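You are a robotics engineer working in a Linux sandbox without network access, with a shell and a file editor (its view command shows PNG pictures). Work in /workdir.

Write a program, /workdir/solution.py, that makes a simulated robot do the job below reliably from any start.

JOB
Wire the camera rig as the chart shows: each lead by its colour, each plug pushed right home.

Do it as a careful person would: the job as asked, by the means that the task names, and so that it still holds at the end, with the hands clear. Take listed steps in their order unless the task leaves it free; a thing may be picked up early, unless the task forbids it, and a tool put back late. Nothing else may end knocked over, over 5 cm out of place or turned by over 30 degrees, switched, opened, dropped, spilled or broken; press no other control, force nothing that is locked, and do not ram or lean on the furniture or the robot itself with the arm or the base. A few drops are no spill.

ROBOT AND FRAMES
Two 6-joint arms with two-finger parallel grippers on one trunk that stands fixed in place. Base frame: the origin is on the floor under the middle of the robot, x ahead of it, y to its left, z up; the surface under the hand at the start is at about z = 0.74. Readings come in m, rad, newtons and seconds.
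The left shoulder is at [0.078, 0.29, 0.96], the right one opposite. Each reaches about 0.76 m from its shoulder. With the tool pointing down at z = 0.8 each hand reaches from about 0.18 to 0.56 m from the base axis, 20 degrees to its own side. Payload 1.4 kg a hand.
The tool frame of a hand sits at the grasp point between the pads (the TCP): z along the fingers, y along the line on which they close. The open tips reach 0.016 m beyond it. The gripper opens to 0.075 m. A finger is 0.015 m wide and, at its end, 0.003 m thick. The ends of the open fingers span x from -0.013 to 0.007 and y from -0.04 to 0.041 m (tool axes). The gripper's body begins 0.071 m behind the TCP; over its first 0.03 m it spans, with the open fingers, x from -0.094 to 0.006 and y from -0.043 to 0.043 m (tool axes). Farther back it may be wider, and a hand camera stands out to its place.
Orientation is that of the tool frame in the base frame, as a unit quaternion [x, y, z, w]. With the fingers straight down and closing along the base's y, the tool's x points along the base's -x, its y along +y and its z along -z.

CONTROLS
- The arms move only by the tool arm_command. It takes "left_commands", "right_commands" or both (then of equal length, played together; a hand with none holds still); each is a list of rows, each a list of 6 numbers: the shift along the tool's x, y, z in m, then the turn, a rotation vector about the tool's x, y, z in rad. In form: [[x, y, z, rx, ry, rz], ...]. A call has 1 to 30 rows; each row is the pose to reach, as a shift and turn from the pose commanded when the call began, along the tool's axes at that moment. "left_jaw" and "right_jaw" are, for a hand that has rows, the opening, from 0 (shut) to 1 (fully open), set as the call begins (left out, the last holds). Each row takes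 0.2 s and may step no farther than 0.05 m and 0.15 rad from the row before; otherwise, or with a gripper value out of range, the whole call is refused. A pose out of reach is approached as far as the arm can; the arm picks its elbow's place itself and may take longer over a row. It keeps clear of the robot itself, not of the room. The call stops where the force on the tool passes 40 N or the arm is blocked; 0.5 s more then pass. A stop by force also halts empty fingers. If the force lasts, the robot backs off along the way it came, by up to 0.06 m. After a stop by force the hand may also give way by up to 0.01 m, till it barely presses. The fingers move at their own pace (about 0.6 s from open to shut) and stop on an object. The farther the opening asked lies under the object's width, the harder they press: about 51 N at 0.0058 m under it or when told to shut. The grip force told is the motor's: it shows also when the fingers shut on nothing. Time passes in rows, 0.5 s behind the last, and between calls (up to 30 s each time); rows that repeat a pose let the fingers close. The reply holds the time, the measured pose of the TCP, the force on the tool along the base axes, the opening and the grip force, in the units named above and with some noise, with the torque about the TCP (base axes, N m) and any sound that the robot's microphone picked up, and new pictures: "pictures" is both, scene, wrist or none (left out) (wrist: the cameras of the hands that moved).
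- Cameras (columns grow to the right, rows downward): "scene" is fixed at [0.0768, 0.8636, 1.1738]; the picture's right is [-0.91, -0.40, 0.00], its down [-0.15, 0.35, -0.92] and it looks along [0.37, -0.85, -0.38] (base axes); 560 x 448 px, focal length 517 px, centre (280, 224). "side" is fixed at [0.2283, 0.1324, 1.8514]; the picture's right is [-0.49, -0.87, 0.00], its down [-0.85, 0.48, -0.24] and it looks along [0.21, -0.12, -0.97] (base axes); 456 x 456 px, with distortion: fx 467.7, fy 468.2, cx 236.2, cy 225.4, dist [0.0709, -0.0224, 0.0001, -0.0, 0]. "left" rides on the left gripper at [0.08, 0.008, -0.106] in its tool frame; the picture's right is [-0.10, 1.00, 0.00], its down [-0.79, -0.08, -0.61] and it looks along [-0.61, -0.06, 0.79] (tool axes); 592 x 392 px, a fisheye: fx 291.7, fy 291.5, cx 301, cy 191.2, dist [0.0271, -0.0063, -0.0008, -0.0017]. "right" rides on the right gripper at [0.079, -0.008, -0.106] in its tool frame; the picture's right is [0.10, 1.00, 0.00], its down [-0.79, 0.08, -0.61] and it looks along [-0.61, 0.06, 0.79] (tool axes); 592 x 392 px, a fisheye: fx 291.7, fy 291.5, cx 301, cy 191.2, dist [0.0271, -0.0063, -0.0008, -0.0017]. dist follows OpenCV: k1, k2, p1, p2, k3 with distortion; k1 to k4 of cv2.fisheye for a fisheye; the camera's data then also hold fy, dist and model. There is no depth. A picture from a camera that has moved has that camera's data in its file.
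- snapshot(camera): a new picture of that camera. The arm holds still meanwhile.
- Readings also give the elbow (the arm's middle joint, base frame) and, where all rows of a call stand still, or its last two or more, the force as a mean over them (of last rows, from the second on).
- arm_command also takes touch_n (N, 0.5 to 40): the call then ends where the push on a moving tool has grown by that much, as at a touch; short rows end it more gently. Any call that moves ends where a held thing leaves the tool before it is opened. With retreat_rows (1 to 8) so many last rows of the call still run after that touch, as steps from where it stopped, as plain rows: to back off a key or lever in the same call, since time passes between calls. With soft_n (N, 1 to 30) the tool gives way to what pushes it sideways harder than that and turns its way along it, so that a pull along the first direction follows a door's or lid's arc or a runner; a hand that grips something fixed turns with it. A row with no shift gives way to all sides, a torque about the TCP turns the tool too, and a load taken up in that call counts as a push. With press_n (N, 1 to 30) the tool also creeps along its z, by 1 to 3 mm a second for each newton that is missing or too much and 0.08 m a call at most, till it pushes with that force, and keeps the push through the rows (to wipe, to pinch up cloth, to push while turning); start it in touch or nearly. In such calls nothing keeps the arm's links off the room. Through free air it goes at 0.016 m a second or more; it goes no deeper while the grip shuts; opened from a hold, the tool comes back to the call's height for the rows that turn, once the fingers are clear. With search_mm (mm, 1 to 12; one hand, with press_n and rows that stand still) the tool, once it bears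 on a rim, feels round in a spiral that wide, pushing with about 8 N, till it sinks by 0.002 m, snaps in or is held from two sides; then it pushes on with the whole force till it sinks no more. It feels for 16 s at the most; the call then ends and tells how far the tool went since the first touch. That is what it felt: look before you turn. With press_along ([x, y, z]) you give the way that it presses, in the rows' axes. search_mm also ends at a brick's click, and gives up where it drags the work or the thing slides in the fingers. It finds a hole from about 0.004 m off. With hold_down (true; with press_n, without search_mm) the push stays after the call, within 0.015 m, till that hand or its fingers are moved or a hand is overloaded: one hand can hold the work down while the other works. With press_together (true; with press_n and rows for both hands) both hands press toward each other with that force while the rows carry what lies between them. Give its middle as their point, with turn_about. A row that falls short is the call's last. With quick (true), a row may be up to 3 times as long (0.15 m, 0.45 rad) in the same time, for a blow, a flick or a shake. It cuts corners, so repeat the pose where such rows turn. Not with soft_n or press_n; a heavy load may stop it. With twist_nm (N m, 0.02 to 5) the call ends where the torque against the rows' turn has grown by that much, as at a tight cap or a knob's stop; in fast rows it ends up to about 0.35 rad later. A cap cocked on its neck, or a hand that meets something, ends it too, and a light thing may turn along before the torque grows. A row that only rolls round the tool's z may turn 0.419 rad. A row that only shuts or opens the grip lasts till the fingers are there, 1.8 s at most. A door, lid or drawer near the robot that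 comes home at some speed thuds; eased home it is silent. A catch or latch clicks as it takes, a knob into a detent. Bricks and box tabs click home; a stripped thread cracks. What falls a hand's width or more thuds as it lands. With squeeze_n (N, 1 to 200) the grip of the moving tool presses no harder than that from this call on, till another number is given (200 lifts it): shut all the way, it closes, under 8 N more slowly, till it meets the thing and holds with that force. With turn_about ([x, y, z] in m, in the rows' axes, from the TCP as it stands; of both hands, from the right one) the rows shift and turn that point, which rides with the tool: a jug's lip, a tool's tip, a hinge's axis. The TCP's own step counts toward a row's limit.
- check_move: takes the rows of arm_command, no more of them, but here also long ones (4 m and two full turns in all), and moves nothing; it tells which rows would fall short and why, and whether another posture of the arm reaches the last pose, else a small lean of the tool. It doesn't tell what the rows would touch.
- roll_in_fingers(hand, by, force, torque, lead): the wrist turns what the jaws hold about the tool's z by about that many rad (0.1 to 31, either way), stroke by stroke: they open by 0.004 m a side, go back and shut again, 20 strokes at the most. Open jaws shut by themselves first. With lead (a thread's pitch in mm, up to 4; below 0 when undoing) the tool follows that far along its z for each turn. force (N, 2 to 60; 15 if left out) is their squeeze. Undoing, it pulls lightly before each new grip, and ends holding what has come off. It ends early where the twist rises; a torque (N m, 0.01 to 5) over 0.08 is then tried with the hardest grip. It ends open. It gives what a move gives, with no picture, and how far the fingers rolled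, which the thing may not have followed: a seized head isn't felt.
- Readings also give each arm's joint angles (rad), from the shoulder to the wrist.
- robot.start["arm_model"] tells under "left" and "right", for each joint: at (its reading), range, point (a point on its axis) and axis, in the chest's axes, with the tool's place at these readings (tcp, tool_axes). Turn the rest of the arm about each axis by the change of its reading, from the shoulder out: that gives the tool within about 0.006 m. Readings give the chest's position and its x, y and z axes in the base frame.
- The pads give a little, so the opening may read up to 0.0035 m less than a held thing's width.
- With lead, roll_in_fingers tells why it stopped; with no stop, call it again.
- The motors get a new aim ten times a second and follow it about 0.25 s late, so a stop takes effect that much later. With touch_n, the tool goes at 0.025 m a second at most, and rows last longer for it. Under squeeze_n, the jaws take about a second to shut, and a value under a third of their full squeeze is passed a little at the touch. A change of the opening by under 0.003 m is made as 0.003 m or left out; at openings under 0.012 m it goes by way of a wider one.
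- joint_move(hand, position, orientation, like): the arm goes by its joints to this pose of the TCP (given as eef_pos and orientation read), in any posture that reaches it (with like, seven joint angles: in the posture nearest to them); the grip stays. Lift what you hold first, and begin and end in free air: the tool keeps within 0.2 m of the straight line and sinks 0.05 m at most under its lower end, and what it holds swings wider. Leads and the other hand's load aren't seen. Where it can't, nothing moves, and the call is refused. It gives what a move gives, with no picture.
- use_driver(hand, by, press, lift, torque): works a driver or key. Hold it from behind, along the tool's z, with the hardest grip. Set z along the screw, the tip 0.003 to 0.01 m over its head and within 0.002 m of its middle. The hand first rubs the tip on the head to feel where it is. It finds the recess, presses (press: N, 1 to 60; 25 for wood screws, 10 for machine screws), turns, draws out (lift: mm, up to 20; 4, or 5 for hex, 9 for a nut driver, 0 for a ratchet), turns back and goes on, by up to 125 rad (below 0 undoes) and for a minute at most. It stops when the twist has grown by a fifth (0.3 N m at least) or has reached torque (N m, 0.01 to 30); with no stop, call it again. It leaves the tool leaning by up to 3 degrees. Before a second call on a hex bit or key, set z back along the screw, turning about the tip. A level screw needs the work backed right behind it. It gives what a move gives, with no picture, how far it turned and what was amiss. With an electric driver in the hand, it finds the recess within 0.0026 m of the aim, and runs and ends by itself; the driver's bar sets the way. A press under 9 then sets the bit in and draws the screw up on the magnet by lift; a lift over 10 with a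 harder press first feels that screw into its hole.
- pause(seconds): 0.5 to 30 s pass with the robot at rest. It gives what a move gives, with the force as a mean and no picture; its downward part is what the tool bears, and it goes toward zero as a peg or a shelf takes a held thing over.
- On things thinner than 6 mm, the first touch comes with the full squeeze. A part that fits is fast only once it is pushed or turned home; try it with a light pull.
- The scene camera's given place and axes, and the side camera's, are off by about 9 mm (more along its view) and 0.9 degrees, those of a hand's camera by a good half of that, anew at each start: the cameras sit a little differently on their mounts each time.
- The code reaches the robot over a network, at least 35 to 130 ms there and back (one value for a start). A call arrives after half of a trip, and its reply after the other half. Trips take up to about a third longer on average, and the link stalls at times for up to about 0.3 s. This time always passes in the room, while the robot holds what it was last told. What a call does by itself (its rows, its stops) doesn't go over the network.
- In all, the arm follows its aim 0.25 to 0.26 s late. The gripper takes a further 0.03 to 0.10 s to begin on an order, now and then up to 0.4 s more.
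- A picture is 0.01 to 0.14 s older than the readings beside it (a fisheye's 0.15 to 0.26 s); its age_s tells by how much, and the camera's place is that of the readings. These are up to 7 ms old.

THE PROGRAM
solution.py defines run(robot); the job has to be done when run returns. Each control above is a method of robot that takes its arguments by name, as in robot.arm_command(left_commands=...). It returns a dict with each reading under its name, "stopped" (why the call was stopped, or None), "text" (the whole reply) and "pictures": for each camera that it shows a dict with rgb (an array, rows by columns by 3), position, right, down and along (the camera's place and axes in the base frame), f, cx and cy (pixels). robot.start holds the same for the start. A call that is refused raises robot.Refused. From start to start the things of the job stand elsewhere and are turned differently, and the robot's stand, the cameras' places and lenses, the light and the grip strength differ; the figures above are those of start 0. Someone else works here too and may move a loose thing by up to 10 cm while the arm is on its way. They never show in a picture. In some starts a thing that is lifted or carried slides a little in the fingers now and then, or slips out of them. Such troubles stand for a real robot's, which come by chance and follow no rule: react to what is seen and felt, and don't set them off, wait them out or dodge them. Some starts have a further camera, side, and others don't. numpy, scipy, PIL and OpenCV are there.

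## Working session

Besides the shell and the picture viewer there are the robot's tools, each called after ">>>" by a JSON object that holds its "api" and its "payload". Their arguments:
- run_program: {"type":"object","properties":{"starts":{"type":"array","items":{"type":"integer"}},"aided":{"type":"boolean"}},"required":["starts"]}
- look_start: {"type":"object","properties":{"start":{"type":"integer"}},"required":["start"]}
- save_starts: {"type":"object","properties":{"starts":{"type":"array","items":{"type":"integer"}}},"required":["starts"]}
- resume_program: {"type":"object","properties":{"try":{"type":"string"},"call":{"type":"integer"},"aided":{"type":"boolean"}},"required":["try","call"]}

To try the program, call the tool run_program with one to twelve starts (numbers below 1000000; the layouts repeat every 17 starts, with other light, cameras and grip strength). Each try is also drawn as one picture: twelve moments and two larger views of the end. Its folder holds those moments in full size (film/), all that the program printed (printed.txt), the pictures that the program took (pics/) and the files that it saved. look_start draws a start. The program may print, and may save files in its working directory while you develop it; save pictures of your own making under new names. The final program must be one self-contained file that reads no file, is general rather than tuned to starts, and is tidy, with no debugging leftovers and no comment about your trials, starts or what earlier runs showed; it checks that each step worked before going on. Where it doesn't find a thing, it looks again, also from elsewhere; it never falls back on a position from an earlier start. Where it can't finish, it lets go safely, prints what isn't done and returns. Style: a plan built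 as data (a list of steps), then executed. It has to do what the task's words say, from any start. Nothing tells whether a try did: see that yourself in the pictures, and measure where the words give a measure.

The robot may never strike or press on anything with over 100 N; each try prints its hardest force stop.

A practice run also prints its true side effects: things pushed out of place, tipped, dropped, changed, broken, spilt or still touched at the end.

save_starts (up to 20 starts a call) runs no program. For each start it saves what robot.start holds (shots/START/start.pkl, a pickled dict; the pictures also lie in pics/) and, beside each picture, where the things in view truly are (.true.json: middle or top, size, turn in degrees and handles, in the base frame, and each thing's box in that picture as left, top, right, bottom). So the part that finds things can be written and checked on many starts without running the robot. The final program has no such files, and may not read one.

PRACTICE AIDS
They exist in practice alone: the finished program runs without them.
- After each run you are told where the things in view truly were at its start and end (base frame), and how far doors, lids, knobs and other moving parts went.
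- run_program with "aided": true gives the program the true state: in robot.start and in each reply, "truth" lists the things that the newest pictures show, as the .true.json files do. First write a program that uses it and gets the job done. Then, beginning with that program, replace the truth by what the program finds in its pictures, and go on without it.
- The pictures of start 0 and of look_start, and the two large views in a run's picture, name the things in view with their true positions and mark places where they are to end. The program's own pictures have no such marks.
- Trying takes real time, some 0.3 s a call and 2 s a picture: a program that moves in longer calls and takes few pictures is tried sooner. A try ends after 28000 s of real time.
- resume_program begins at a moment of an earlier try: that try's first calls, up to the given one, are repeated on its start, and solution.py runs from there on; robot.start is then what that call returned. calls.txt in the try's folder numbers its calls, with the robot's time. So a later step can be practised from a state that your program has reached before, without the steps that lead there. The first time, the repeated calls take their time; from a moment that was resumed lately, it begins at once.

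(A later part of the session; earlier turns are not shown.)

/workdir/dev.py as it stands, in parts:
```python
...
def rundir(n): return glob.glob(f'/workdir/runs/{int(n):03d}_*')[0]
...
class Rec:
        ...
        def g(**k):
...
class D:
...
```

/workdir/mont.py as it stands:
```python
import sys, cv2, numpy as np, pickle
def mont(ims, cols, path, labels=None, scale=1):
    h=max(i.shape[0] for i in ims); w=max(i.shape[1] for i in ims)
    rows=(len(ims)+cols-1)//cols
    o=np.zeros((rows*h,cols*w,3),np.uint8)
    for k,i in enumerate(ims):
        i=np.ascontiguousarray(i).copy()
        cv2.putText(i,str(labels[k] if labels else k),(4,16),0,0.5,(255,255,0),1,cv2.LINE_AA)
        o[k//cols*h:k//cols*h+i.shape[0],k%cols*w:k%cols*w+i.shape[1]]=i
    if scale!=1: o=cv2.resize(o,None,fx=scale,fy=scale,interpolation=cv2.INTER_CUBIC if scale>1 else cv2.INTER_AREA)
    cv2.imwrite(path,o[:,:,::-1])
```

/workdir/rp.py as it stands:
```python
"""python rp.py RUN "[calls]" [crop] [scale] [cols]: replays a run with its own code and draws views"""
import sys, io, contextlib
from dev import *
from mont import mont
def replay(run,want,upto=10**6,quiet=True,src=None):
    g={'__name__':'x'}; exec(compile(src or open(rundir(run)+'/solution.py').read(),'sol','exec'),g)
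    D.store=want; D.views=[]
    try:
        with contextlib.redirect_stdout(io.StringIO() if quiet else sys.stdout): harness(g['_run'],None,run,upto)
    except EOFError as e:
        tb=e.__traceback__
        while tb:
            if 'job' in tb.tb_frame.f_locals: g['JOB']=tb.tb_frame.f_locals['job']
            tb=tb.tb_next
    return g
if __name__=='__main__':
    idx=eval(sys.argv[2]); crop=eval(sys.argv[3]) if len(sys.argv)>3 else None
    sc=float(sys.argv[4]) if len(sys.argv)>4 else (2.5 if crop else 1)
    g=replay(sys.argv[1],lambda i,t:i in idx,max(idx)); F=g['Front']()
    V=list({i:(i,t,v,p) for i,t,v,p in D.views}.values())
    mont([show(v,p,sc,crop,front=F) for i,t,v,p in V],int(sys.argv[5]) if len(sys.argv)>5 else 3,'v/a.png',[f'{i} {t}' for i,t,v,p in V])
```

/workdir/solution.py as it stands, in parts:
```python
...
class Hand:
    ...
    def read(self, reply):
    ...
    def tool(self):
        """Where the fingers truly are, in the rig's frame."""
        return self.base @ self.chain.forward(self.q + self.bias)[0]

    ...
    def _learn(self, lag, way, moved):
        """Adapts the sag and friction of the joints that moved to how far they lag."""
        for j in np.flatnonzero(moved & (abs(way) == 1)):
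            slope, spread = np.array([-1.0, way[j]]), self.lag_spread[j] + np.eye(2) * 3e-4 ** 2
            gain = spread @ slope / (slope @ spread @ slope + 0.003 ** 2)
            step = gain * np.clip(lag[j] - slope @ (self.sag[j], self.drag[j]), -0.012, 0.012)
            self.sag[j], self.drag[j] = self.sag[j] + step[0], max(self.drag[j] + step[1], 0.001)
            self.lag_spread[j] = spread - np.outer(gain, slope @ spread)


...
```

```bash
cd /workdir && grep -E "=====|push|peck|!!|: the|rig|grip" runs/017_start0/printed.txt | sed -E 's/\[\(.*\)\]//' | cut -c1-190
```

```text
[2] rig right mount [  4.2  -6.3 -11.8  -0.0  -0.0   0.8] 0.84375 True 28 [539.9   4.4 788.1  -0.0  -0.0  -0.1]
[11] rig left mount [-4.0 -5.1 -0.0  0.2  0.0 -0.4] 0.9375 True 25 [537.2  -2.8 788.1  -0.0  -0.0  -0.2]
[18] ===== purple TRIGGER/SYNC B right [ -84.9 -119.1  -35.3    0.0    0.0  -24.5] sag [-0.4 -0.4  1.4 -2.8  1.0  1.0] drag [ 4.2 13.9 11.2  6.3  6.2  5.1]
[23] grip 37 [-0.6  0.6  0.7  0.2 -0.2  0.0] change [-0.2 -0.0 -0.4 -0.0  0.3 -0.3] 0.62 0.0114 plug [ -24.3 -139.3   -2.5    0.2    0.6   -0.1] 
[24] peck 36 [-1.1  0.2 -1.1  0.0  0.1  0.1] aside [0.0 0.0] raw [0.3 0.2 0.1] nose [0.0 0.2 0.3] [-3.7 -0.9 -0.6] 
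[25] push 9 36 [-1.6  0.2 -1.1  0.1  0.4  0.3] nose [ 2.7 -0.1 -0.2] [ 0.1 -0.8  0.1] [-6.7 -0.8 -4.6]   None
[26] push 20 37 [ 0.7 -0.6 -0.4 -0.1 -0.2 -0.2] nose [ 8.3 -0.2  0.5] [ 0.4 -2.0 -0.3] [-2.5 -0.6 -4.0]   None
   [27] !! arm_command ['heard: snap']
[27] push 26 37 [-0.2  0.1  0.1  0.1 -0.0  0.1] nose [12.6 -0.2  1.7] [ 0.6 -3.7 -0.4] [-1.4  0.7 -1.1]  snap None
[31] ===== purple CAMERA B/SYNC right [-63.8 -75.2 -35.3   0.0   0.0 -17.9] sag [-0.5  0.5  1.8 -1.9  0.2  0.9] drag [ 4.3 11.8  9.5  6.2  6.3  5.2]
[36] grip 37 [-2.1  0.7 -0.7 -0.2  0.2  0.4] change [ 0.2  0.2  0.4  0.0 -2.6  0.1] 0.73 0.0114 plug [-24.2 -24.2  -4.2  -0.4  -2.1   0.4] 
[37] peck 34 [-0.2 -1.0 -0.2 -0.0  0.2 -0.1] aside [0.0 0.0] raw [2.1 0.3 0.4] nose [-0.0  0.1  1.6] [-1.4  0.9 -1.1] 
[38] push 9 36 [-1.7  0.4 -0.3  0.1  0.4  0.3] nose [5.1 0.0 1.7] [ 0.4 -1.4 -0.3] [-5.5  1.2 -3.4]   None
   [39] !! arm_command ['heard: snap']
[39] push 20 34 [ 0.8 -0.7 -0.8 -0.0 -0.1 -0.1] nose [11.8  0.0  1.9] [ 0.5 -2.8 -0.6] [-2.3 -0.7 -2.7]  snap None
[43] ===== black TRIGGER/POWER right [-115.4 -223.0  -35.3    0.0    0.0  -18.0] sag [-0.8  1.4  3.1 -2.3 -0.4  0.3] drag [ 4.3 13.7  9.1  4.6  6.2  5.3]
[48] grip 30 [-0.6 -0.2 -0.1 -0.0  0.1 -0.0] change [ 0.0  0.1  0.0  0.0 -0.9 -0.1] 0.96 0.0114 plug [ -19.3 -184.7   -2.8    0.0   -0.8    0.0] []
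[49] peck 32 [-0.9 -0.1 -0.3  0.1  0.2  0.0] aside [0.0 0.0] raw [ 0.8 -0.0 -0.3] nose [-0.0 -0.1  0.1] [-2.4 -0.0 -0.4] []
[50] push 9 32 [-1.3  0.3 -0.1  0.1  0.3  0.2] nose [ 2.0 -0.1  0.2] [ 0.0 -0.4  0.2] [-8.1 -0.9 -3.2] []  None
[51] push 20 31 [ 0.1 -0.0 -0.2 -0.1 -0.0  0.1] nose [ 4.7 -0.2  0.2] [-0.1 -1.1  0.1] [-6.0 -0.2 -0.3] []  None
   [52] !! arm_command ['heard: snap']
[52] push 26 32 [-0.2  0.1 -0.1 -0.0  0.0  0.0] nose [ 8.9 -0.2  0.5] [-0.2 -2.1 -0.1] [-1.1 -0.4  0.9] [] snap None
[56] ===== black SUPPLY/TRIGGER right [-120.1 -304.3  -35.4    0.0    0.0  -51.6] sag [-0.3  2.1  3.0 -2.9 -0.7  0.7] drag [ 4.8 13.1  9.9  5.0  6.0  4.9]
[61] grip 23 [-0.4  0.3 -0.1 -0.1  0.1 -0.2] change [-0.2  0.3 -0.3  0.0  0.8  0.5] 1.0 0.0114 plug [ -19.3 -262.5   -2.1   -0.3    1.3    0.5] []
[62] peck 24 [-0.6  0.1 -0.1 -0.0  0.1  0.0] aside [0.0 0.0] raw [-0.5 -0.3  0.5] nose [ 0.0 -0.2  0.3] [-3.3 -0.2  1.4] []
[63] push 9 27 [-1.6  0.3 -0.4  0.2  0.4  0.1] nose [ 0.8 -0.3  0.5] [-0.2  0.3  0.3] [-7.5 -0.3 -3.7] []  None
[64] push 20 23 [ 0.6  0.0 -0.4 -0.1 -0.2 -0.0] nose [ 4.2 -0.3  0.5] [-0.2 -0.4  0.4] [-4.3  1.1 -0.2] []  None
   [65] !! arm_command ['heard: snap', 'stops so far: 1', 'stopped in row 7 (right hand): the arm was blocked; the commanded pose is now the measured one']
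[65] push 26 23 [ 1.2 -0.1  0.1 -0.0 -0.3 -0.0] nose [ 8.1 -0.3  0.7] [-0.1 -1.2  0.2] [ 0.6 -0.0 -5.2] [] snap stopped in row 7 (right hand): the arm was blocked; the commanded pose is now 
[70] ===== white NETWORK/LAN left [-69.8 393.6 -34.8   0.0   0.0 -17.1] sag [-1.7  0.8  1.0 -0.7 -0.6  0.1] drag [ 6.1 11.6  6.1  4.4  7.1  4.3]
[76] grip 14 [-0.3  0.3 -0.5 -0.1  0.1 -0.1] change [-0.1 -0.8 -0.1  0.1  0.6 -0.3] 0.61 0.0159 plug [-24.0 385.8  -5.0  -0.1   1.2   0.2] 
[77] peck 14 [-0.3  0.3 -0.3  0.0  0.1 -0.0] aside [0.0 0.0] raw [ 0.7 -0.2 -0.3] nose [-0.0 -0.2  0.0] [-4.2 -0.9  1.3] 
[78] push 9 14 [-1.3  0.5 -0.4  0.1  0.4  0.1] nose [ 1.9 -0.4  0.3] [ 0.1 -0.5  0.2] [-6.1 -0.3 -1.9]   None
[79] push 20 14 [-0.3 -0.2 -0.2 -0.1  0.1 -0.0] nose [ 6.0 -0.2  0.6] [ 0.2 -1.7  0.1] [-2.9  0.3  1.8]   None
   [80] !! arm_command ['heard: snap', 'stops so far: 1']
[80] push 26 14 [-0.1 -0.0 -0.3 -0.0  0.0  0.0] nose [10.2 -0.4  1.2] [ 0.4 -2.7  0.0] [-3.2  0.7 -0.4]  snap None
[85] ===== orange SUPPLY/LAMP right [ -51.9 -323.2  -35.3    0.0    0.0   -7.9] sag [-0.9 -1.9  5.7 -6.0 -1.2 -0.5] drag [ 4.7 10.8 10.9  8.2  6.0  5.6]
SUPPLY/LAMP: the fingers do not get down beside the plug
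[94] ===== orange LAMP/POWER right [ -58.9 -372.5  -35.3    0.0    0.0   -8.0] sag [ -0.9  -3.7   5.4 -10.4  -0.2   0.0] drag [ 5.0 12.0 11.5  7.9  5.0  5.4]
LAMP/POWER: the fingers do not get down beside the plug
[104] ===== yellow CAMERA A/SYNC left [-41.4  32.4 -35.3   0.0   0.0  14.1] sag [-1.9  2.2  5.2 -4.3 -0.5  0.6] drag [5.7 9.8 6.7 4.1 7.2 4.8]
[109] grip 31 [ 0.1 -0.4  0.8 -0.1 -0.2 -0.1] change [ 0.0 -0.2  0.1 -0.0 -1.1 -0.2] 1.0 0.0114 plug [-21.2  79.0  -2.6  -0.3  -0.8  -0.2] 
[110] peck 31 [-0.7 -0.3 -0.9 -0.1  0.1 -0.1] aside [0.0 0.0] raw [ 3.0 -0.3 -0.5] nose [-0.0 -0.3  1.1] [-1.1 -0.2 -0.1] 
[111] push 9 33 [-1.6 -0.6 -0.2 -0.1  0.3 -0.2] nose [ 2.2 -0.3  1.3] [-0.5 -0.7  0.2] [-6.2  0.5 -2.8]   None
   [112] !! arm_command ['heard: snap', 'stops so far: 1']
[112] push 20 29 [ 0.6  0.3 -0.5  0.0 -0.1  0.1] nose [11.2 -0.3  1.4] [-0.5 -2.6  0.7] [-2.2  1.4 -0.7]  snap None
[116] ===== green RECORDER/CAM B left [-135.2  181.2  -35.9    0.0    0.0   -6.8] sag [-2.1  6.5  1.0 -2.2 -1.6  1.8] drag [5.9 9.8 5.4 3.7 7.2 4.0]
[121] grip 26 [-1.0  0.7  0.4 -0.1  0.2  0.1] change [ 0.0  0.2  0.1  0.0 -1.9  0.1] 1.0 0.0159 plug [-19.3 197.5  -3.8   0.2  -1.5  -0.1] 
[122] peck 26 [-0.9  0.0 -0.3 -0.1  0.2 -0.2] aside [0.0 0.0] raw [ 1.3 -0.9 -0.5] nose [ 0.0 -0.9  0.3] [-3.7  0.3 -0.5] 
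[123] push 9 28 [-1.1  0.0 -0.4 -0.0  0.3 -0.1] nose [ 1.7 -0.6  0.3] [-0.0 -0.5 -0.1] [-8.5 -0.0 -1.1]   None
   [124] !! arm_command ['heard: snap', 'stops so far: 1']
[124] push 20 26 [ 0.2 -0.0 -0.5  0.0 -0.1 -0.1] nose [ 8.3 -0.4  0.5] [ 0.1 -2.0  0.1] [-2.2  0.7  0.6]  snap None
[129] ===== yellow TRIGGER/SYNC A right [ -9.7  13.6 -35.3   0.0   0.0  30.1] sag [ -1.2  -5.2   3.8 -15.5  -0.4   0.0] drag [ 4.3 11.9 11.6  8.5  4.4  5.4]
TRIGGER/SYNC A: the fingers do not get down beside the plug
[139] ===== red RECORDER/CAM A left [-82.0 295.5 -35.8   0.0   0.0  11.2] sag [-1.7  8.8  0.3 -2.0 -0.8  3.7] drag [ 5.2 11.2  6.1  3.9  7.4  4.0]
[144] grip 19 [-0.7 -0.7 -0.0  0.3  0.1 -0.1] change [-0.2  0.4 -0.3 -0.2 -4.2 -0.1] 0.98 0.0162 plug [-19.1 249.6  -3.1   0.2  -3.6   0.2] 
[145] peck 19 [-0.7  1.1 -0.1 -0.0  0.2  0.3] aside [0.0 0.0] raw [1.6 1.6 1.3] nose [-0.0  1.6  2.3] [-2.5  0.0  0.1] 
[146] peck 18 [-0.4 -0.6 -0.0  0.0  0.1 -0.1] aside [0.0 0.0] raw [ 0.6  0.8 -0.4] nose [-0.0  0.8 -0.0] [-3.0  0.6 -0.9] 
[147] push 9 21 [-1.2 -0.3 -0.1 -0.0  0.3 -0.0] nose [2.0 0.0 0.1] [-0.1 -0.5  0.2] [-8.4 -0.0 -1.9]   None
[148] push 20 18 [ 0.6 -0.1 -0.4 -0.0 -0.1 -0.0] nose [ 3.3 -0.2  0.4] [-0.1 -0.7  0.2] [-2.9 -0.8 -4.1]   None
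   [149] !! arm_command ['heard: snap', 'stops so far: 1']
[149] push 26 19 [-0.1  0.3 -0.3 -0.0  0.1  0.0] nose [ 8.7 -0.6  1.9] [-0.2 -1.9  0.0] [-3.6 -0.7 -0.3]  snap None
[153] ===== white RECORDER/LAN left [-50.8 443.8 -34.8   0.0   0.0  -4.5] sag [-1.7  9.3  0.9 -2.8 -0.7  4.1] drag [ 5.0 11.7  5.9  4.4  6.5  4.2]
[158] grip 14 [ 1.2 -1.1  1.1  0.4 -0.3 -0.4] change [ 0.2 -0.5  0.4  0.1 -1.2 -0.6] 0.62 0.0159 plug [-20.2 295.2  -2.5   0.8  -1.3  -0.9] 
[159] peck 17 [-0.4  1.4 -0.6 -0.1  0.1  0.4] aside [0.0 0.0] raw [ 0.7 -0.3  0.2] nose [ 0.0 -0.3  0.6] [-3.9 -0.5  0.4] 
[160] push 9 19 [-1.3  0.2 -1.2  0.1  0.4 -0.0] nose [ 4.2 -0.4  0.8] [-0.0 -1.0 -0.1] [-6.1  0.6 -4.2]   None
   [161] !! arm_command ['heard: snap', 'stops so far: 1']
[161] push 20 14 [ 0.3  0.1  0.1  0.0 -0.1 -0.0] nose [10.6 -0.4  1.0] [ 0.1 -2.3 -0.2] [-4.3  0.4 -0.9]  snap None
[165] ===== red CAMERA A/DATA left [-71.0 249.2 -35.8   0.0   0.0  19.1] sag [-1.7  9.0  1.6 -3.1 -0.3  4.1] drag [ 5.0 11.6  6.0  4.8  6.8  4.1]
CAMERA A/DATA: the plug is not under the hand
[172] ===== orange SUPPLY/LAMP right [ -51.9 -323.3  -35.3    0.0    0.0  -10.0] sag [ -1.9  -5.2   5.2 -16.5   2.0  -1.8] drag [ 3.6 15.4 11.4  9.1  4.5  5.2]
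[177] grip 18 [-0.2 -0.6 -0.4 -0.0  0.0 -0.0] change [ 0.2  0.5  0.4 -0.0 -2.4  0.4] 0.89 0.0114 plug [ -13.6 -312.5   -1.8   -0.2   -2.5   -0.1] []
[178] peck 19 [-0.4  0.5 -0.3  0.0  0.1  0.1] aside [0.0 0.0] raw [1.9 0.6 0.4] nose [0.0 0.4 1.4] [-3.9 -0.5  1.2] []
[179] push 9 23 [-1.3 -0.1 -1.0  0.0  0.3 -0.1] nose [1.6 0.4 1.6] [ 0.1 -0.1  0.0] [-6.8 -0.2 -3.5] []  None
[180] push 20 19 [ 0.5  0.1  0.0 -0.1 -0.2  0.1] nose [3.7 0.4 1.6] [-0.1 -0.5  0.1] [-5.5 -0.0 -2.2] []  None
   [181] !! arm_command ['heard: snap', 'stops so far: 1']
[181] push 26 19 [ 0.1 -0.3 -0.2  0.0 -0.0 -0.1] nose [7.6 0.4 2.1] [-0.2 -1.2 -0.0] [-1.9  0.1 -4.1] [] snap None
[185] ===== orange LAMP/POWER right [ -47.0 -389.0  -35.3    0.0    0.0  -21.5] sag [ -1.6  -6.2   5.3 -19.9   1.8  -1.5] drag [ 4.1 13.5 10.7  7.4  4.6  5.4]
[190] grip 8 [-0.3 -1.7 -0.3  0.0 -0.0 -0.2] change [ 0.3 -0.4  0.5 -0.0 -2.2 -1.2] 0.93 0.0114 plug [ -14.5 -386.9   -1.5   -0.2   -2.4   -1.4] []
[191] peck 8 [-0.0  1.2  0.0 -0.0  0.1  0.2] aside [0.0 0.0] raw [ 1.6 -0.1  0.1] nose [ 0.0 -0.2  1.0] [-2.9 -0.4 -0.1] []
[192] push 9 12 [-0.5  0.1 -0.7  0.0  0.2 -0.1] nose [ 1.8 -0.0  1.1] [-0.1 -0.1 -0.4] [-7.6 -1.8 -4.2] []  None
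[193] push 20 8 [-0.3  0.2 -0.2  0.0  0.1 -0.0] nose [ 4.6 -0.2  1.2] [-0.2 -0.9 -0.5] [-3.5 -0.1 -1.1] []  None
   [194] !! arm_command ['heard: snap', 'stops so far: 1']
[194] push 26 8 [-0.3  0.1 -0.2  0.0  0.1  0.0] nose [ 8.6 -0.3  1.8] [-0.2 -1.9 -0.6] [-2.0  0.4 -1.9] [] snap None
[199] ===== green CAMERA B/DATA left [-127.4   78.9  -35.8    0.0    0.0  -66.5] sag [-1.5  8.7  2.8 -3.7 -0.0  5.4] drag [ 4.8 10.7  7.3  6.3  6.8  3.2]
[204] grip 27 [-2.5 -1.2 -1.3  0.2  0.2 -0.3] change [-0.1  0.2 -0.2  0.1  0.4 -0.1] 0.86 0.0159 plug [-19.4  18.0  -1.7  -0.0   0.8  -0.3] 
[205] peck 24 [ 0.1  1.2 -0.3 -0.0  0.2  0.1] aside [0.0 0.0] raw [0.0 0.8 0.1] nose [0.0 0.8 0.1] [-3.1 -0.4  1.5] 
[206] push 9 24 [-1.3 -0.9 -0.1 -0.2  0.2 -0.2] nose [1.3 0.4 0.4] [-0.3  0.4 -0.0] [-7.7 -0.0 -4.1]   None
   [207] !! arm_command ['heard: snap', 'stops so far: 1']
[207] push 20 20 [ 0.8  1.0 -0.4  0.1 -0.0  0.2] nose [8.3 0.2 0.5] [-1.0 -1.0  0.4] [-4.0 -1.0 -0.5]  snap None
[211] ===== red CAMERA A/DATA left [-35.1 196.7 -35.8   0.0   0.0  -9.9] sag [-1.4 10.5  0.9 -4.2 -0.5  5.4] drag [ 4.1 12.0  9.5  4.0  6.4  3.1]
   [216] !! arm_command ['heard: pop', 'stops so far: 1']
[216] grip 24 [-0.8 -1.1 -0.8  0.2 -0.0 -0.2] change [ 0.0 -0.2  0.1  0.0 -2.1 -0.4] 0.66 0.0159 plug [-18.0 120.7  -3.3   0.0  -1.7  -0.5] 
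[217] peck 19 [ 0.1  1.1 -0.1 -0.1  0.1  0.2] aside [0.0 0.0] raw [ 1.0  0.5 -0.5] nose [0.0 0.5 0.0] [-2.3  0.6 -0.6] 
[218] push 9 25 [-1.3 -0.1 -0.6 -0.1  0.3 -0.2] nose [2.3 0.1 0.1] [-0.3 -0.4  0.0] [-7.7  0.9 -0.6]   None
   [219] !! arm_command ['heard: snap', 'stops so far: 1']
[219] push 20 15 [ 0.5  0.4 -0.2  0.1 -0.1  0.1] nose [ 8.8 -0.3  0.3] [-0.3 -1.6  0.2] [-5.2  0.1 -3.3]  snap None
[224] ===== yellow TRIGGER/SYNC A right [ -42.5   -6.7  -35.3   -0.0   -0.0 -148.0] sag [ -0.9  -6.4   3.2 -21.6   0.9  -0.6] drag [ 4.4 11.7  9.6  8.7  5.2  5.6]
TRIGGER/SYNC A: the plug is not where it was
```

View /workdir/runs/017_start0/film.png

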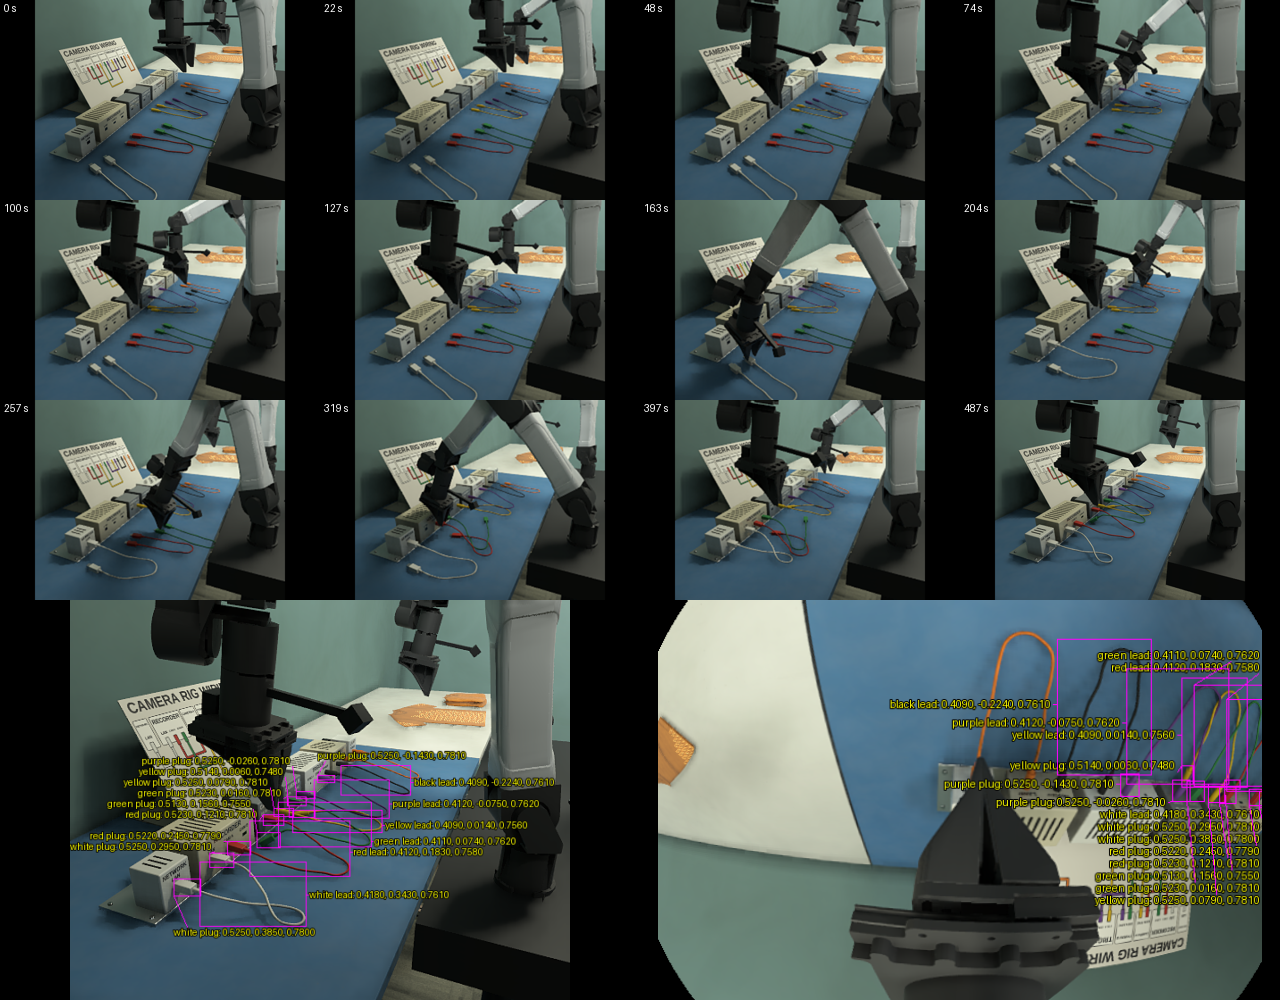

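```bash
cd /workdir && cat > t1.py <<'E'
from rp import *
import sys
run=int(sys.argv[1]); side=sys.argv[2]
src=open(rundir(run)+'/solution.py').read().replace("        for j in np.flatnonzero(moved & (abs(way) == 1)):","        REC.append((len(D.robot.log),self.side,lag,way,moved,self.tool.p))\n        for j in np.flatnonzero(moved & (abs(way) == 1)):")+"\nREC=[]\n"
t=time.time(); g=replay(run,None,src=src); print('cpu',time.time()-t)
d0=np.array([5,12,8,5,6,4.5])*1e-3
for i,s,lag,way,moved,p in g['REC']:
    if s==side: print(i,np.round(p*1e3).astype(int),' '.join(f'{(l-w*d)*1e3:6.1f}' if m and abs(w)==1 else '     .' for l,w,d,m in zip(lag,way,d0,moved)),way.round().astype(int))
E
python t1.py 17 left
```

```text
cpu 43.417011976242065
10 [380 200 859]   -0.5   -1.7    0.1   -1.2    0.6    2.0 [-1  1  1 -1  1 -1]
11 [379 200 858]      .      .      .      .      .      . [ 1 -1  1 -1  1  1]
12 [-108  331   40]   -0.4   -4.8    7.7   -2.1   -4.0   -2.5 [-1  1 -1 -1 -1 -1]
13 [-111   82   39]    4.0   -3.4    6.9   -7.1    4.2   -2.4 [ 1  1 -1  1  1  1]
14 [-172   60   90]    2.3    5.9   -9.3    3.6    0.3    1.6 [ 1  1 -1  1 -1  1]
15 [-171  181   87]    2.0   -1.1  -10.3    7.2      .    2.9 [-1 -1  1 -1  0 -1]
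16 [-169  301   90]    1.5   -6.2    1.0   -3.9      .   -1.3 [-1 -1  1  1  1 -1]
17 [-172  421   88]    1.8   -2.4   -4.1    2.2      .    2.2 [-1  1 -1  1  1 -1]
18 [-198  417  184]   -0.7    5.7      .    3.8    1.0   -2.2 [-1 -1 -1  1 -1 -1]
71 [-102  397   37]    2.2   -4.2   -7.6    8.0   -0.0   -3.6 [ 1  1 -1 -1 -1 -1]
72 [-94 402  -9]    1.2  -17.7   -5.2   11.5   -0.4    1.0 [-1  1  1 -1 -1 -1]
76 [-54 386   5]      .   -3.1   -9.6      .      .      . [ 1  1 -1  1  1  1]
83 [-44 385  37]      .   -0.2  -19.4   13.9      .      . [-1 -1  1  1 -1 -1]
84 [-161  423   78]    3.5   -6.7   -7.8    6.0    1.5   -3.0 [-1  1 -1  1  1 -1]
85 [-198  419  181]    1.1    0.6   -4.0    3.4   -2.1   -2.5 [-1 -1 -1  1 -1 -1]
105 [-71  26  41]    1.7  -14.0   16.9   -6.8    5.5   -3.4 [ 1  1 -1  1  1  1]
106 [-68  27  -7]    4.9  -14.3    5.4   -1.5    3.0   -3.1 [ 1 -1  1 -1  1 -1]
109 [-48  80   7]      .  -13.8    6.2      .      .      . [-1  1 -1  1 -1 -1]
115 [-35  80  37]      .  -10.1   -3.9    8.4      .      . [ 1 -1  1  1  1  1]
116 [-159   27   82]    2.8  -13.9   19.0  -11.2    4.5   -4.4 [ 1  1 -1  1 -1  1]
117 [-164  182   39]    4.4  -14.4    7.4    0.7    3.6   -6.0 [-1 -1  1 -1 -1 -1]
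118 [-164  187   -5]    2.5  -15.1    2.7    4.0    0.4   -5.7 [ 1 -1  1 -1  1 -1]
121 [-47 197   7]      .  -12.1    2.1      .      .      . [-1  1 -1  1 -1 -1]
127 [-38 196  39]      .   -7.8   -9.2   11.6      .      . [ 1 -1  1  1  1  1]
128 [-162  160   79]   -2.5   -8.9   -0.2   -0.4   -2.4   -9.5 [ 1 -1 -1  1 -1  1]
129 [-200  418  179]    0.5  -10.5    3.0   -6.1   -5.1   -6.2 [-1  1 -1  1 -1 -1]
140 [-115  292   39]   -0.2   -8.7   -4.6    4.5    0.0   -5.3 [ 1  1 -1 -1  1  1]
141 [-110  293   -4]    2.4   -8.2   -4.7    3.4   -1.6   -7.7 [ 1 -1  1 -1  1 -1]
144 [-49 250   8]      .  -10.5    4.2      .      .      . [-1  1 -1  1 -1 -1]
152 [-38 247  40]      .  -11.0   -1.2    5.8      .      . [ 1 -1  1  1  1  1]
153 [-161  269   79]    2.5  -10.4   -5.9    3.6    3.7   -2.8 [-1 -1  1  1 -1 -1]
154 [-81 447  41]    5.2   -8.5    4.1    5.7   -0.2   -2.9 [-1  1 -1 -1 -1 -1]
155 [-78 448  -3]    0.5   -9.5   -2.6    0.9   -4.3   -1.1 [-1 -1  1 -1 -1 -1]
158 [-50 297   5]      .  -11.9   -4.7      .      .      . [ 0  1 -1  1  0  0]
164 [-37 297  41]      .   -6.7   -6.4   10.4      .      . [ 0 -1  1  1  0  0]
165 [-161  445   81]   -0.4   -7.8   -0.3   -0.4      .   -6.0 [-1  1 -1  1  1 -1]
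166 [-101  242   40]   -1.6      .    6.6   -2.2    1.7   -9.9 [ 1  1 -1 -1  1  1]
167 [-97 239  -4]    2.7  -12.3   -2.9    2.8   -0.9   -9.9 [ 1 -1  1 -1  1  1]
170 [-89 238  38]      .   -7.8   -9.8   13.3      .      . [-1 -1 -1  1  0 -1]
171 [-160  242   80]    0.7  -12.2    1.2    2.1    0.8   -8.7 [-1  1 -1  1 -1 -1]
172 [-201  417  179]    3.1    0.6  -12.9    8.3   -3.2   -2.0 [-1 -1 -1  1 -1 -1]
200 [-148   90   41]   -2.9   -7.4      .   10.3    1.4   -6.6 [ 1  1 -1 -1 -1 -1]
201 [-137  102   -7]    2.4  -23.3   -0.4   10.8    1.4   -2.2 [-1  1  1 -1 -1 -1]
204 [-43  19  11]    8.3   -4.8   -4.2    1.1      .   -2.1 [-1  1 -1  1 -1 -1]
210 [-36  17  40]      .  -12.1    3.3    2.3      .      . [ 1 -1  1  1  1  1]
211 [-159   91   77]   -0.9  -25.4   12.5   -0.8    1.4   -4.7 [-1 -1  1  1 -1 -1]
212 [-70 201  38]    4.9   -6.2  -13.6    4.7    0.8   -1.8 [-1  1  1 -1 -1 -1]
213 [-64 203  -3]      .   -6.8   -1.6   -6.5    1.4   -3.3 [ 1 -1  1 -1  1 -1]
216 [-46 122   8]      .  -14.4    6.4      .      .      . [-1  1 -1  1 -1 -1]
222 [-37 125  40]      .  -10.3   -0.6    1.6      .      . [ 1 -1  1  1  1  1]
223 [-161  198   79]   -0.7  -11.4   -2.5    1.5    1.6   -6.5 [-1 -1  1  1 -1 -1]
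224 [-200  418  182]    3.9   -5.4    2.9   -2.7   -3.8   -3.0 [-1 -1 -1  1 -1 -1]
229 [-199  417  181]      .      .      .      .      .      . [ 1  1  1 -1 -1  1]
```

```bash
cd /workdir && grep -E "note" runs/017_start0/printed.txt | cut -c1-330 | sed -E 's/\[[-0-9. ]+\] fresh//' | head -60; python rp.py 17 "[14,31,43,105,116,128,130,140,153,166,211,212]"
```

```text
[5] note 35  [('re', -73.0, 248.0, 11, 0.84, 0.01), ('gr', -145.0, 132.0, -11, 0.81, 0.0), ('gr', -135.0, 181.0, -7, 0.79, 0.0), ('ye', -40.0, 29.0, 0, 0.82, 0.03), ('pu', -84.0, -121.0, -23, 0.67, 0.0), ('bl', -115.0, -224.0, -18, 0.81, 0.0), ('bl', -130.0, -271.0, -18, 0.78, 0.0), ('or', -5
[6] note 31  [('ye', -40.0, 29.0, 1, 0.78, 0.0), ('ye', -44.0, -21.0, 0, 0.84, 0.01), ('pu', -64.0, -75.0, -18, 0.75, 0.0), ('pu', -85.0, -121.0, -23, 0.65, 0.0), ('bl', -130.0, -271.0, -17, 0.81, 0.0), ('bl', -115.0, -224.0, -17, 0.78, 0.0), ('or', -59.0, -373.0, -9, 0.85, 0.09), ('or', -52.
[7] note 20  [('ye', -43.0, -19.0, 2, 0.81, 0.0), ('pu', -84.0, -121.0, -22, 0.74, 0.0), ('pu', -64.0, -75.0, -18, 0.74, 0.0), ('bl', -130.0, -272.0, -17, 0.81, 0.0), ('bl', -115.0, -224.0, -17, 0.74, 0.0), ('or', -59.0, -373.0, -8, 0.86, 0.01), ('or', -52.0, -323.0, -8, 0.85, 0.0)]
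[8] note 10  [('pu', -85.0, -121.0, -21, 0.75, 0.0), ('bl', -116.0, -225.0, -17, 0.75, 0.0), ('bl', -130.0, -272.0, -17, 0.75, 0.0), ('or', -51.0, -323.0, -8, 0.83, 0.06)]
[14] note 31  [('re', -73.0, 247.0, 10, 0.87, 0.0), ('re', -82.0, 296.0, 11, 0.86, 0.0), ('gr', -145.0, 133.0, -11, 0.88, 0.0), ('gr', -135.0, 182.0, -7, 0.84, 0.0), ('ye', -43.0, -21.0, -2, 0.82, 0.05), ('pu', -64.0, -74.0, -18, 0.87, 0.0), ('pu', -85.0, -120.0, -24, 0.72, 0.0), ('bl', -115.
[15] note 25  [('wh', -70.0, 393.0, -16, 0.82, 0.0), ('wh', -54.0, 441.0, -16, 0.8, 0.0), ('re', -82.0, 297.0, 10, 0.87, 0.03), ('re', -73.0, 248.0, 10, 0.88, 0.03), ('gr', -145.0, 133.0, -12, 0.84, 0.0), ('gr', -136.0, 183.0, -7, 0.87, 0.0), ('ye', -44.0, -21.0, -2, 0.77, 0.02), ('ye', -40.0
[16] note 18  [('wh', -54.0, 441.0, -17, 0.67, 0.0), ('wh', -70.0, 394.0, -17, 0.88, 0.0), ('re', -73.0, 248.0, 10, 0.86, 0.01), ('gr', -135.0, 184.0, -7, 0.84, 0.0), ('gr', -145.0, 135.0, -11, 0.8, 0.0), ('ye', -40.0, 29.0, -2, 0.76, 0.0), ('ye', -44.0, -21.0, -3, 0.76, 0.0)]
[17] note 14  [('re', -82.0, 298.0, 10, 0.83, 0.0), ('re', -73.0, 249.0, 10, 0.81, 0.0), ('gr', -136.0, 186.0, -7, 0.77, 0.0), ('gr', -145.0, 137.0, -12, 0.73, 0.0)]
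[19] note 29  [('ye', -40.0, 29.0, 1, 0.86, 0.02), ('ye', -44.0, -21.0, -1, 0.85, 0.04), ('pu', -64.0, -75.0, -18, 0.81, 0.0), ('pu', -84.0, -121.0, -23, 0.68, 0.0), ('bl', -130.0, -271.0, -18, 0.77, 0.0), ('bl', -115.0, -224.0, -18, 0.75, 0.0), ('or', -51.0, -324.0, -9, 0.82, 0.0)]
[31] note 32  [('gr', -145.0, 130.0, -11, 0.82, 0.0), ('gr', -136.0, 180.0, -6, 0.77, 0.0), ('ye', -42.0, 31.0, 12, 0.86, 0.07), ('bl', -130.0, -270.0, -18, 0.78, 0.0), ('bl', -116.0, -223.0, -18, 0.81, 0.0), ('or', -59.0, -373.0, -9, 0.82, 0.04), ('or', -52.0, -323.0, -9, 0.81, 0.07)]
[32] note 31  [('ye', -42.0, 31.0, 12, 0.87, 0.03), ('ye', -33.0, -19.0, 14, 0.8, 0.03), ('pu', -41.0, -67.0, -13, 0.71, 0.0), ('bl', -130.0, -269.0, -19, 0.64, 0.0), ('bl', -115.0, -223.0, -19, 0.71, 0.0), ('or', -52.0, -323.0, -10, 0.79, 0.0)]
[43] note 30  [('gr', -145.0, 130.0, -10, 0.8, 0.0), ('gr', -136.0, 180.0, -7, 0.8, 0.0), ('ye', -41.0, 32.0, 12, 0.84, 0.01), ('bl', -130.0, -270.0, -18, 0.8, 0.0), ('bl', -115.0, -223.0, -18, 0.83, 0.0), ('or', -59.0, -373.0, -10, 0.8, 0.02), ('or', -52.0, -323.0, -9, 0.8, 0.06)]
[44] note 16  [('ye', -41.0, 32.0, 14, 0.84, 0.0), ('bl', -131.0, -271.0, -18, 0.82, 0.0), ('bl', -116.0, -224.0, -17, 0.76, 0.0), ('or', -59.0, -373.0, -9, 0.84, 0.02)]
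[56] note 20  [('ye', -41.0, 32.0, 14, 0.79, 0.0), ('bl', -120.0, -304.0, -52, 0.73, 0.0), ('or', -59.0, -373.0, -9, 0.86, 0.14), ('or', -52.0, -323.0, -8, 0.88, 0.02)]
[57] note 10  [('wh', -331.0, -500.0, -9, 0.63, 0.07), ('bl', -119.0, -306.0, -53, 0.71, 0.0), ('or', -59.0, -373.0, -9, 0.85, 0.0)]
[69] note 17  [('ye', -12.0, 16.0, 21, 0.75, 0.02), ('or', -52.0, -323.0, -8, 0.88, 0.0), ('or', -59.0, -373.0, -8, 0.87, 0.03)]
[71] note 5  [('wh', -53.0, 443.0, -17, 0.89, 0.0), ('wh', -65.0, 394.0, -17, 0.78, 0.02), ('re', -81.0, 299.0, 9, 0.85, 0.0), ('re', -72.0, 250.0, 9, 0.84, 0.0), ('gr', -134.0, 188.0, -8, 0.76, 0.0), ('gr', -134.0, 188.0, -8, 0.71, 0.0)]
[84] note 14  [('re', -82.0, 298.0, 10, 0.85, 0.01), ('re', -73.0, 249.0, 10, 0.81, 0.0), ('gr', -135.0, 186.0, -8, 0.79, 0.0), ('gr', -145.0, 137.0, -11, 0.74, 0.0)]
[86] note 15  [('or', -52.0, -323.0, -8, 0.87, 0.0), ('or', -59.0, -373.0, -8, 0.9, 0.06)]
[94] note 14  [('or', -59.0, -373.0, -8, 0.86, 0.0)]
[95] note 17  [('or', -52.0, -323.0, -7, 0.84, 0.0), ('or', -59.0, -373.0, -8, 0.87, 0.0)]
[103] note 9  [('or', -59.0, -372.0, -8, 0.87, 0.01)]
[105] note 30  [('re', -73.0, 247.0, 11, 0.87, 0.0), ('ye', -41.0, 32.0, 12, 0.88, 0.03)]
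[116] note 30  [('re', -73.0, 247.0, 11, 0.85, 0.0), ('re', -82.0, 296.0, 11, 0.85, 0.0), ('gr', -145.0, 132.0, -11, 0.85, 0.0), ('gr', -135.0, 181.0, -7, 0.83, 0.0)]
[117] note 11  [('re', -74.0, 248.0, 10, 0.85, 0.02), ('re', -83.0, 296.0, 10, 0.81, 0.0), ('gr', -136.0, 183.0, -8, 0.85, 0.0), ('gr', -146.0, 135.0, -12, 0.77, 0.0)]
[128] note 23  [('wh', -51.0, 444.0, -4, 0.74, 0.0), ('re', -82.0, 296.0, 10, 0.87, 0.05), ('re', -73.0, 248.0, 11, 0.82, 0.13), ('gr', -127.0, 82.0, -57, 0.84, 0.0), ('ye', -10.0, 14.0, 30, 0.77, 0.0)]
[130] note 15  [('gr', -127.0, 79.0, -57, 0.77, 0.0), ('ye', -10.0, 14.0, 23, 0.75, 0.03)]
[138] note 22  [('re', -82.0, 295.0, 11, 0.82, 0.0), ('gr', -128.0, 80.0, -56, 0.8, 0.0), ('or', -52.0, -323.0, -10, 0.76, 0.0)]
[140] note 16  [('wh', -51.0, 444.0, -4, 0.78, 0.0), ('re', -82.0, 297.0, 10, 0.91, 0.04), ('re', -73.0, 248.0, 9, 0.88, 0.02), ('gr', -127.0, 85.0, -57, 0.85, 0.0)]
[153] note 16  [('wh', -51.0, 444.0, -4, 0.8, 0.0), ('gr', -128.0, 81.0, -63, 0.78, 0.0), ('ye', -10.0, 13.0, 34, 0.77, 0.0)]
[154] note 8  [('wh', -50.0, 444.0, -6, 0.84, 0.0), ('re', -71.0, 250.0, 18, 0.8, 0.0)]
[165] note 6  [('re', -71.0, 249.0, 19, 0.77, 0.0)]
[166] note 17  [('re', -71.0, 248.0, 19, 0.81, 0.04), ('ye', -10.0, 14.0, 35, 0.77, 0.0)]
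[171] note 19  [('gr', -127.0, 79.0, -67, 0.8, 0.0), ('ye', -10.0, 14.0, 33, 0.77, 0.0)]
[173] note 13  [('or', -59.0, -373.0, -8, 0.89, 0.05), ('or', -52.0, -323.0, -8, 0.89, 0.01)]
[185] note 10  [('or', -47.0, -389.0, -21, 0.86, 0.0)]
[186] note 11  [('or', -47.0, -389.0, -21, 0.84, 0.04)]
[198] note 4  []
[200] note 7  [('gr', -126.0, 77.0, -66, 0.79, 0.0)]
[211] note 16  [('re', -35.0, 197.0, -10, 0.56, 0.0)]
[212] note 9  [('re', -35.0, 197.0, -11, 0.89, 0.17), ('ye', -10.0, 14.0, 34, 0.79, 0.0)]
[223] note 10  [('ye', -42.0, -7.0, -148, 0.71, 0.0)]
[225] note 9  []
[228] note 16  []
```

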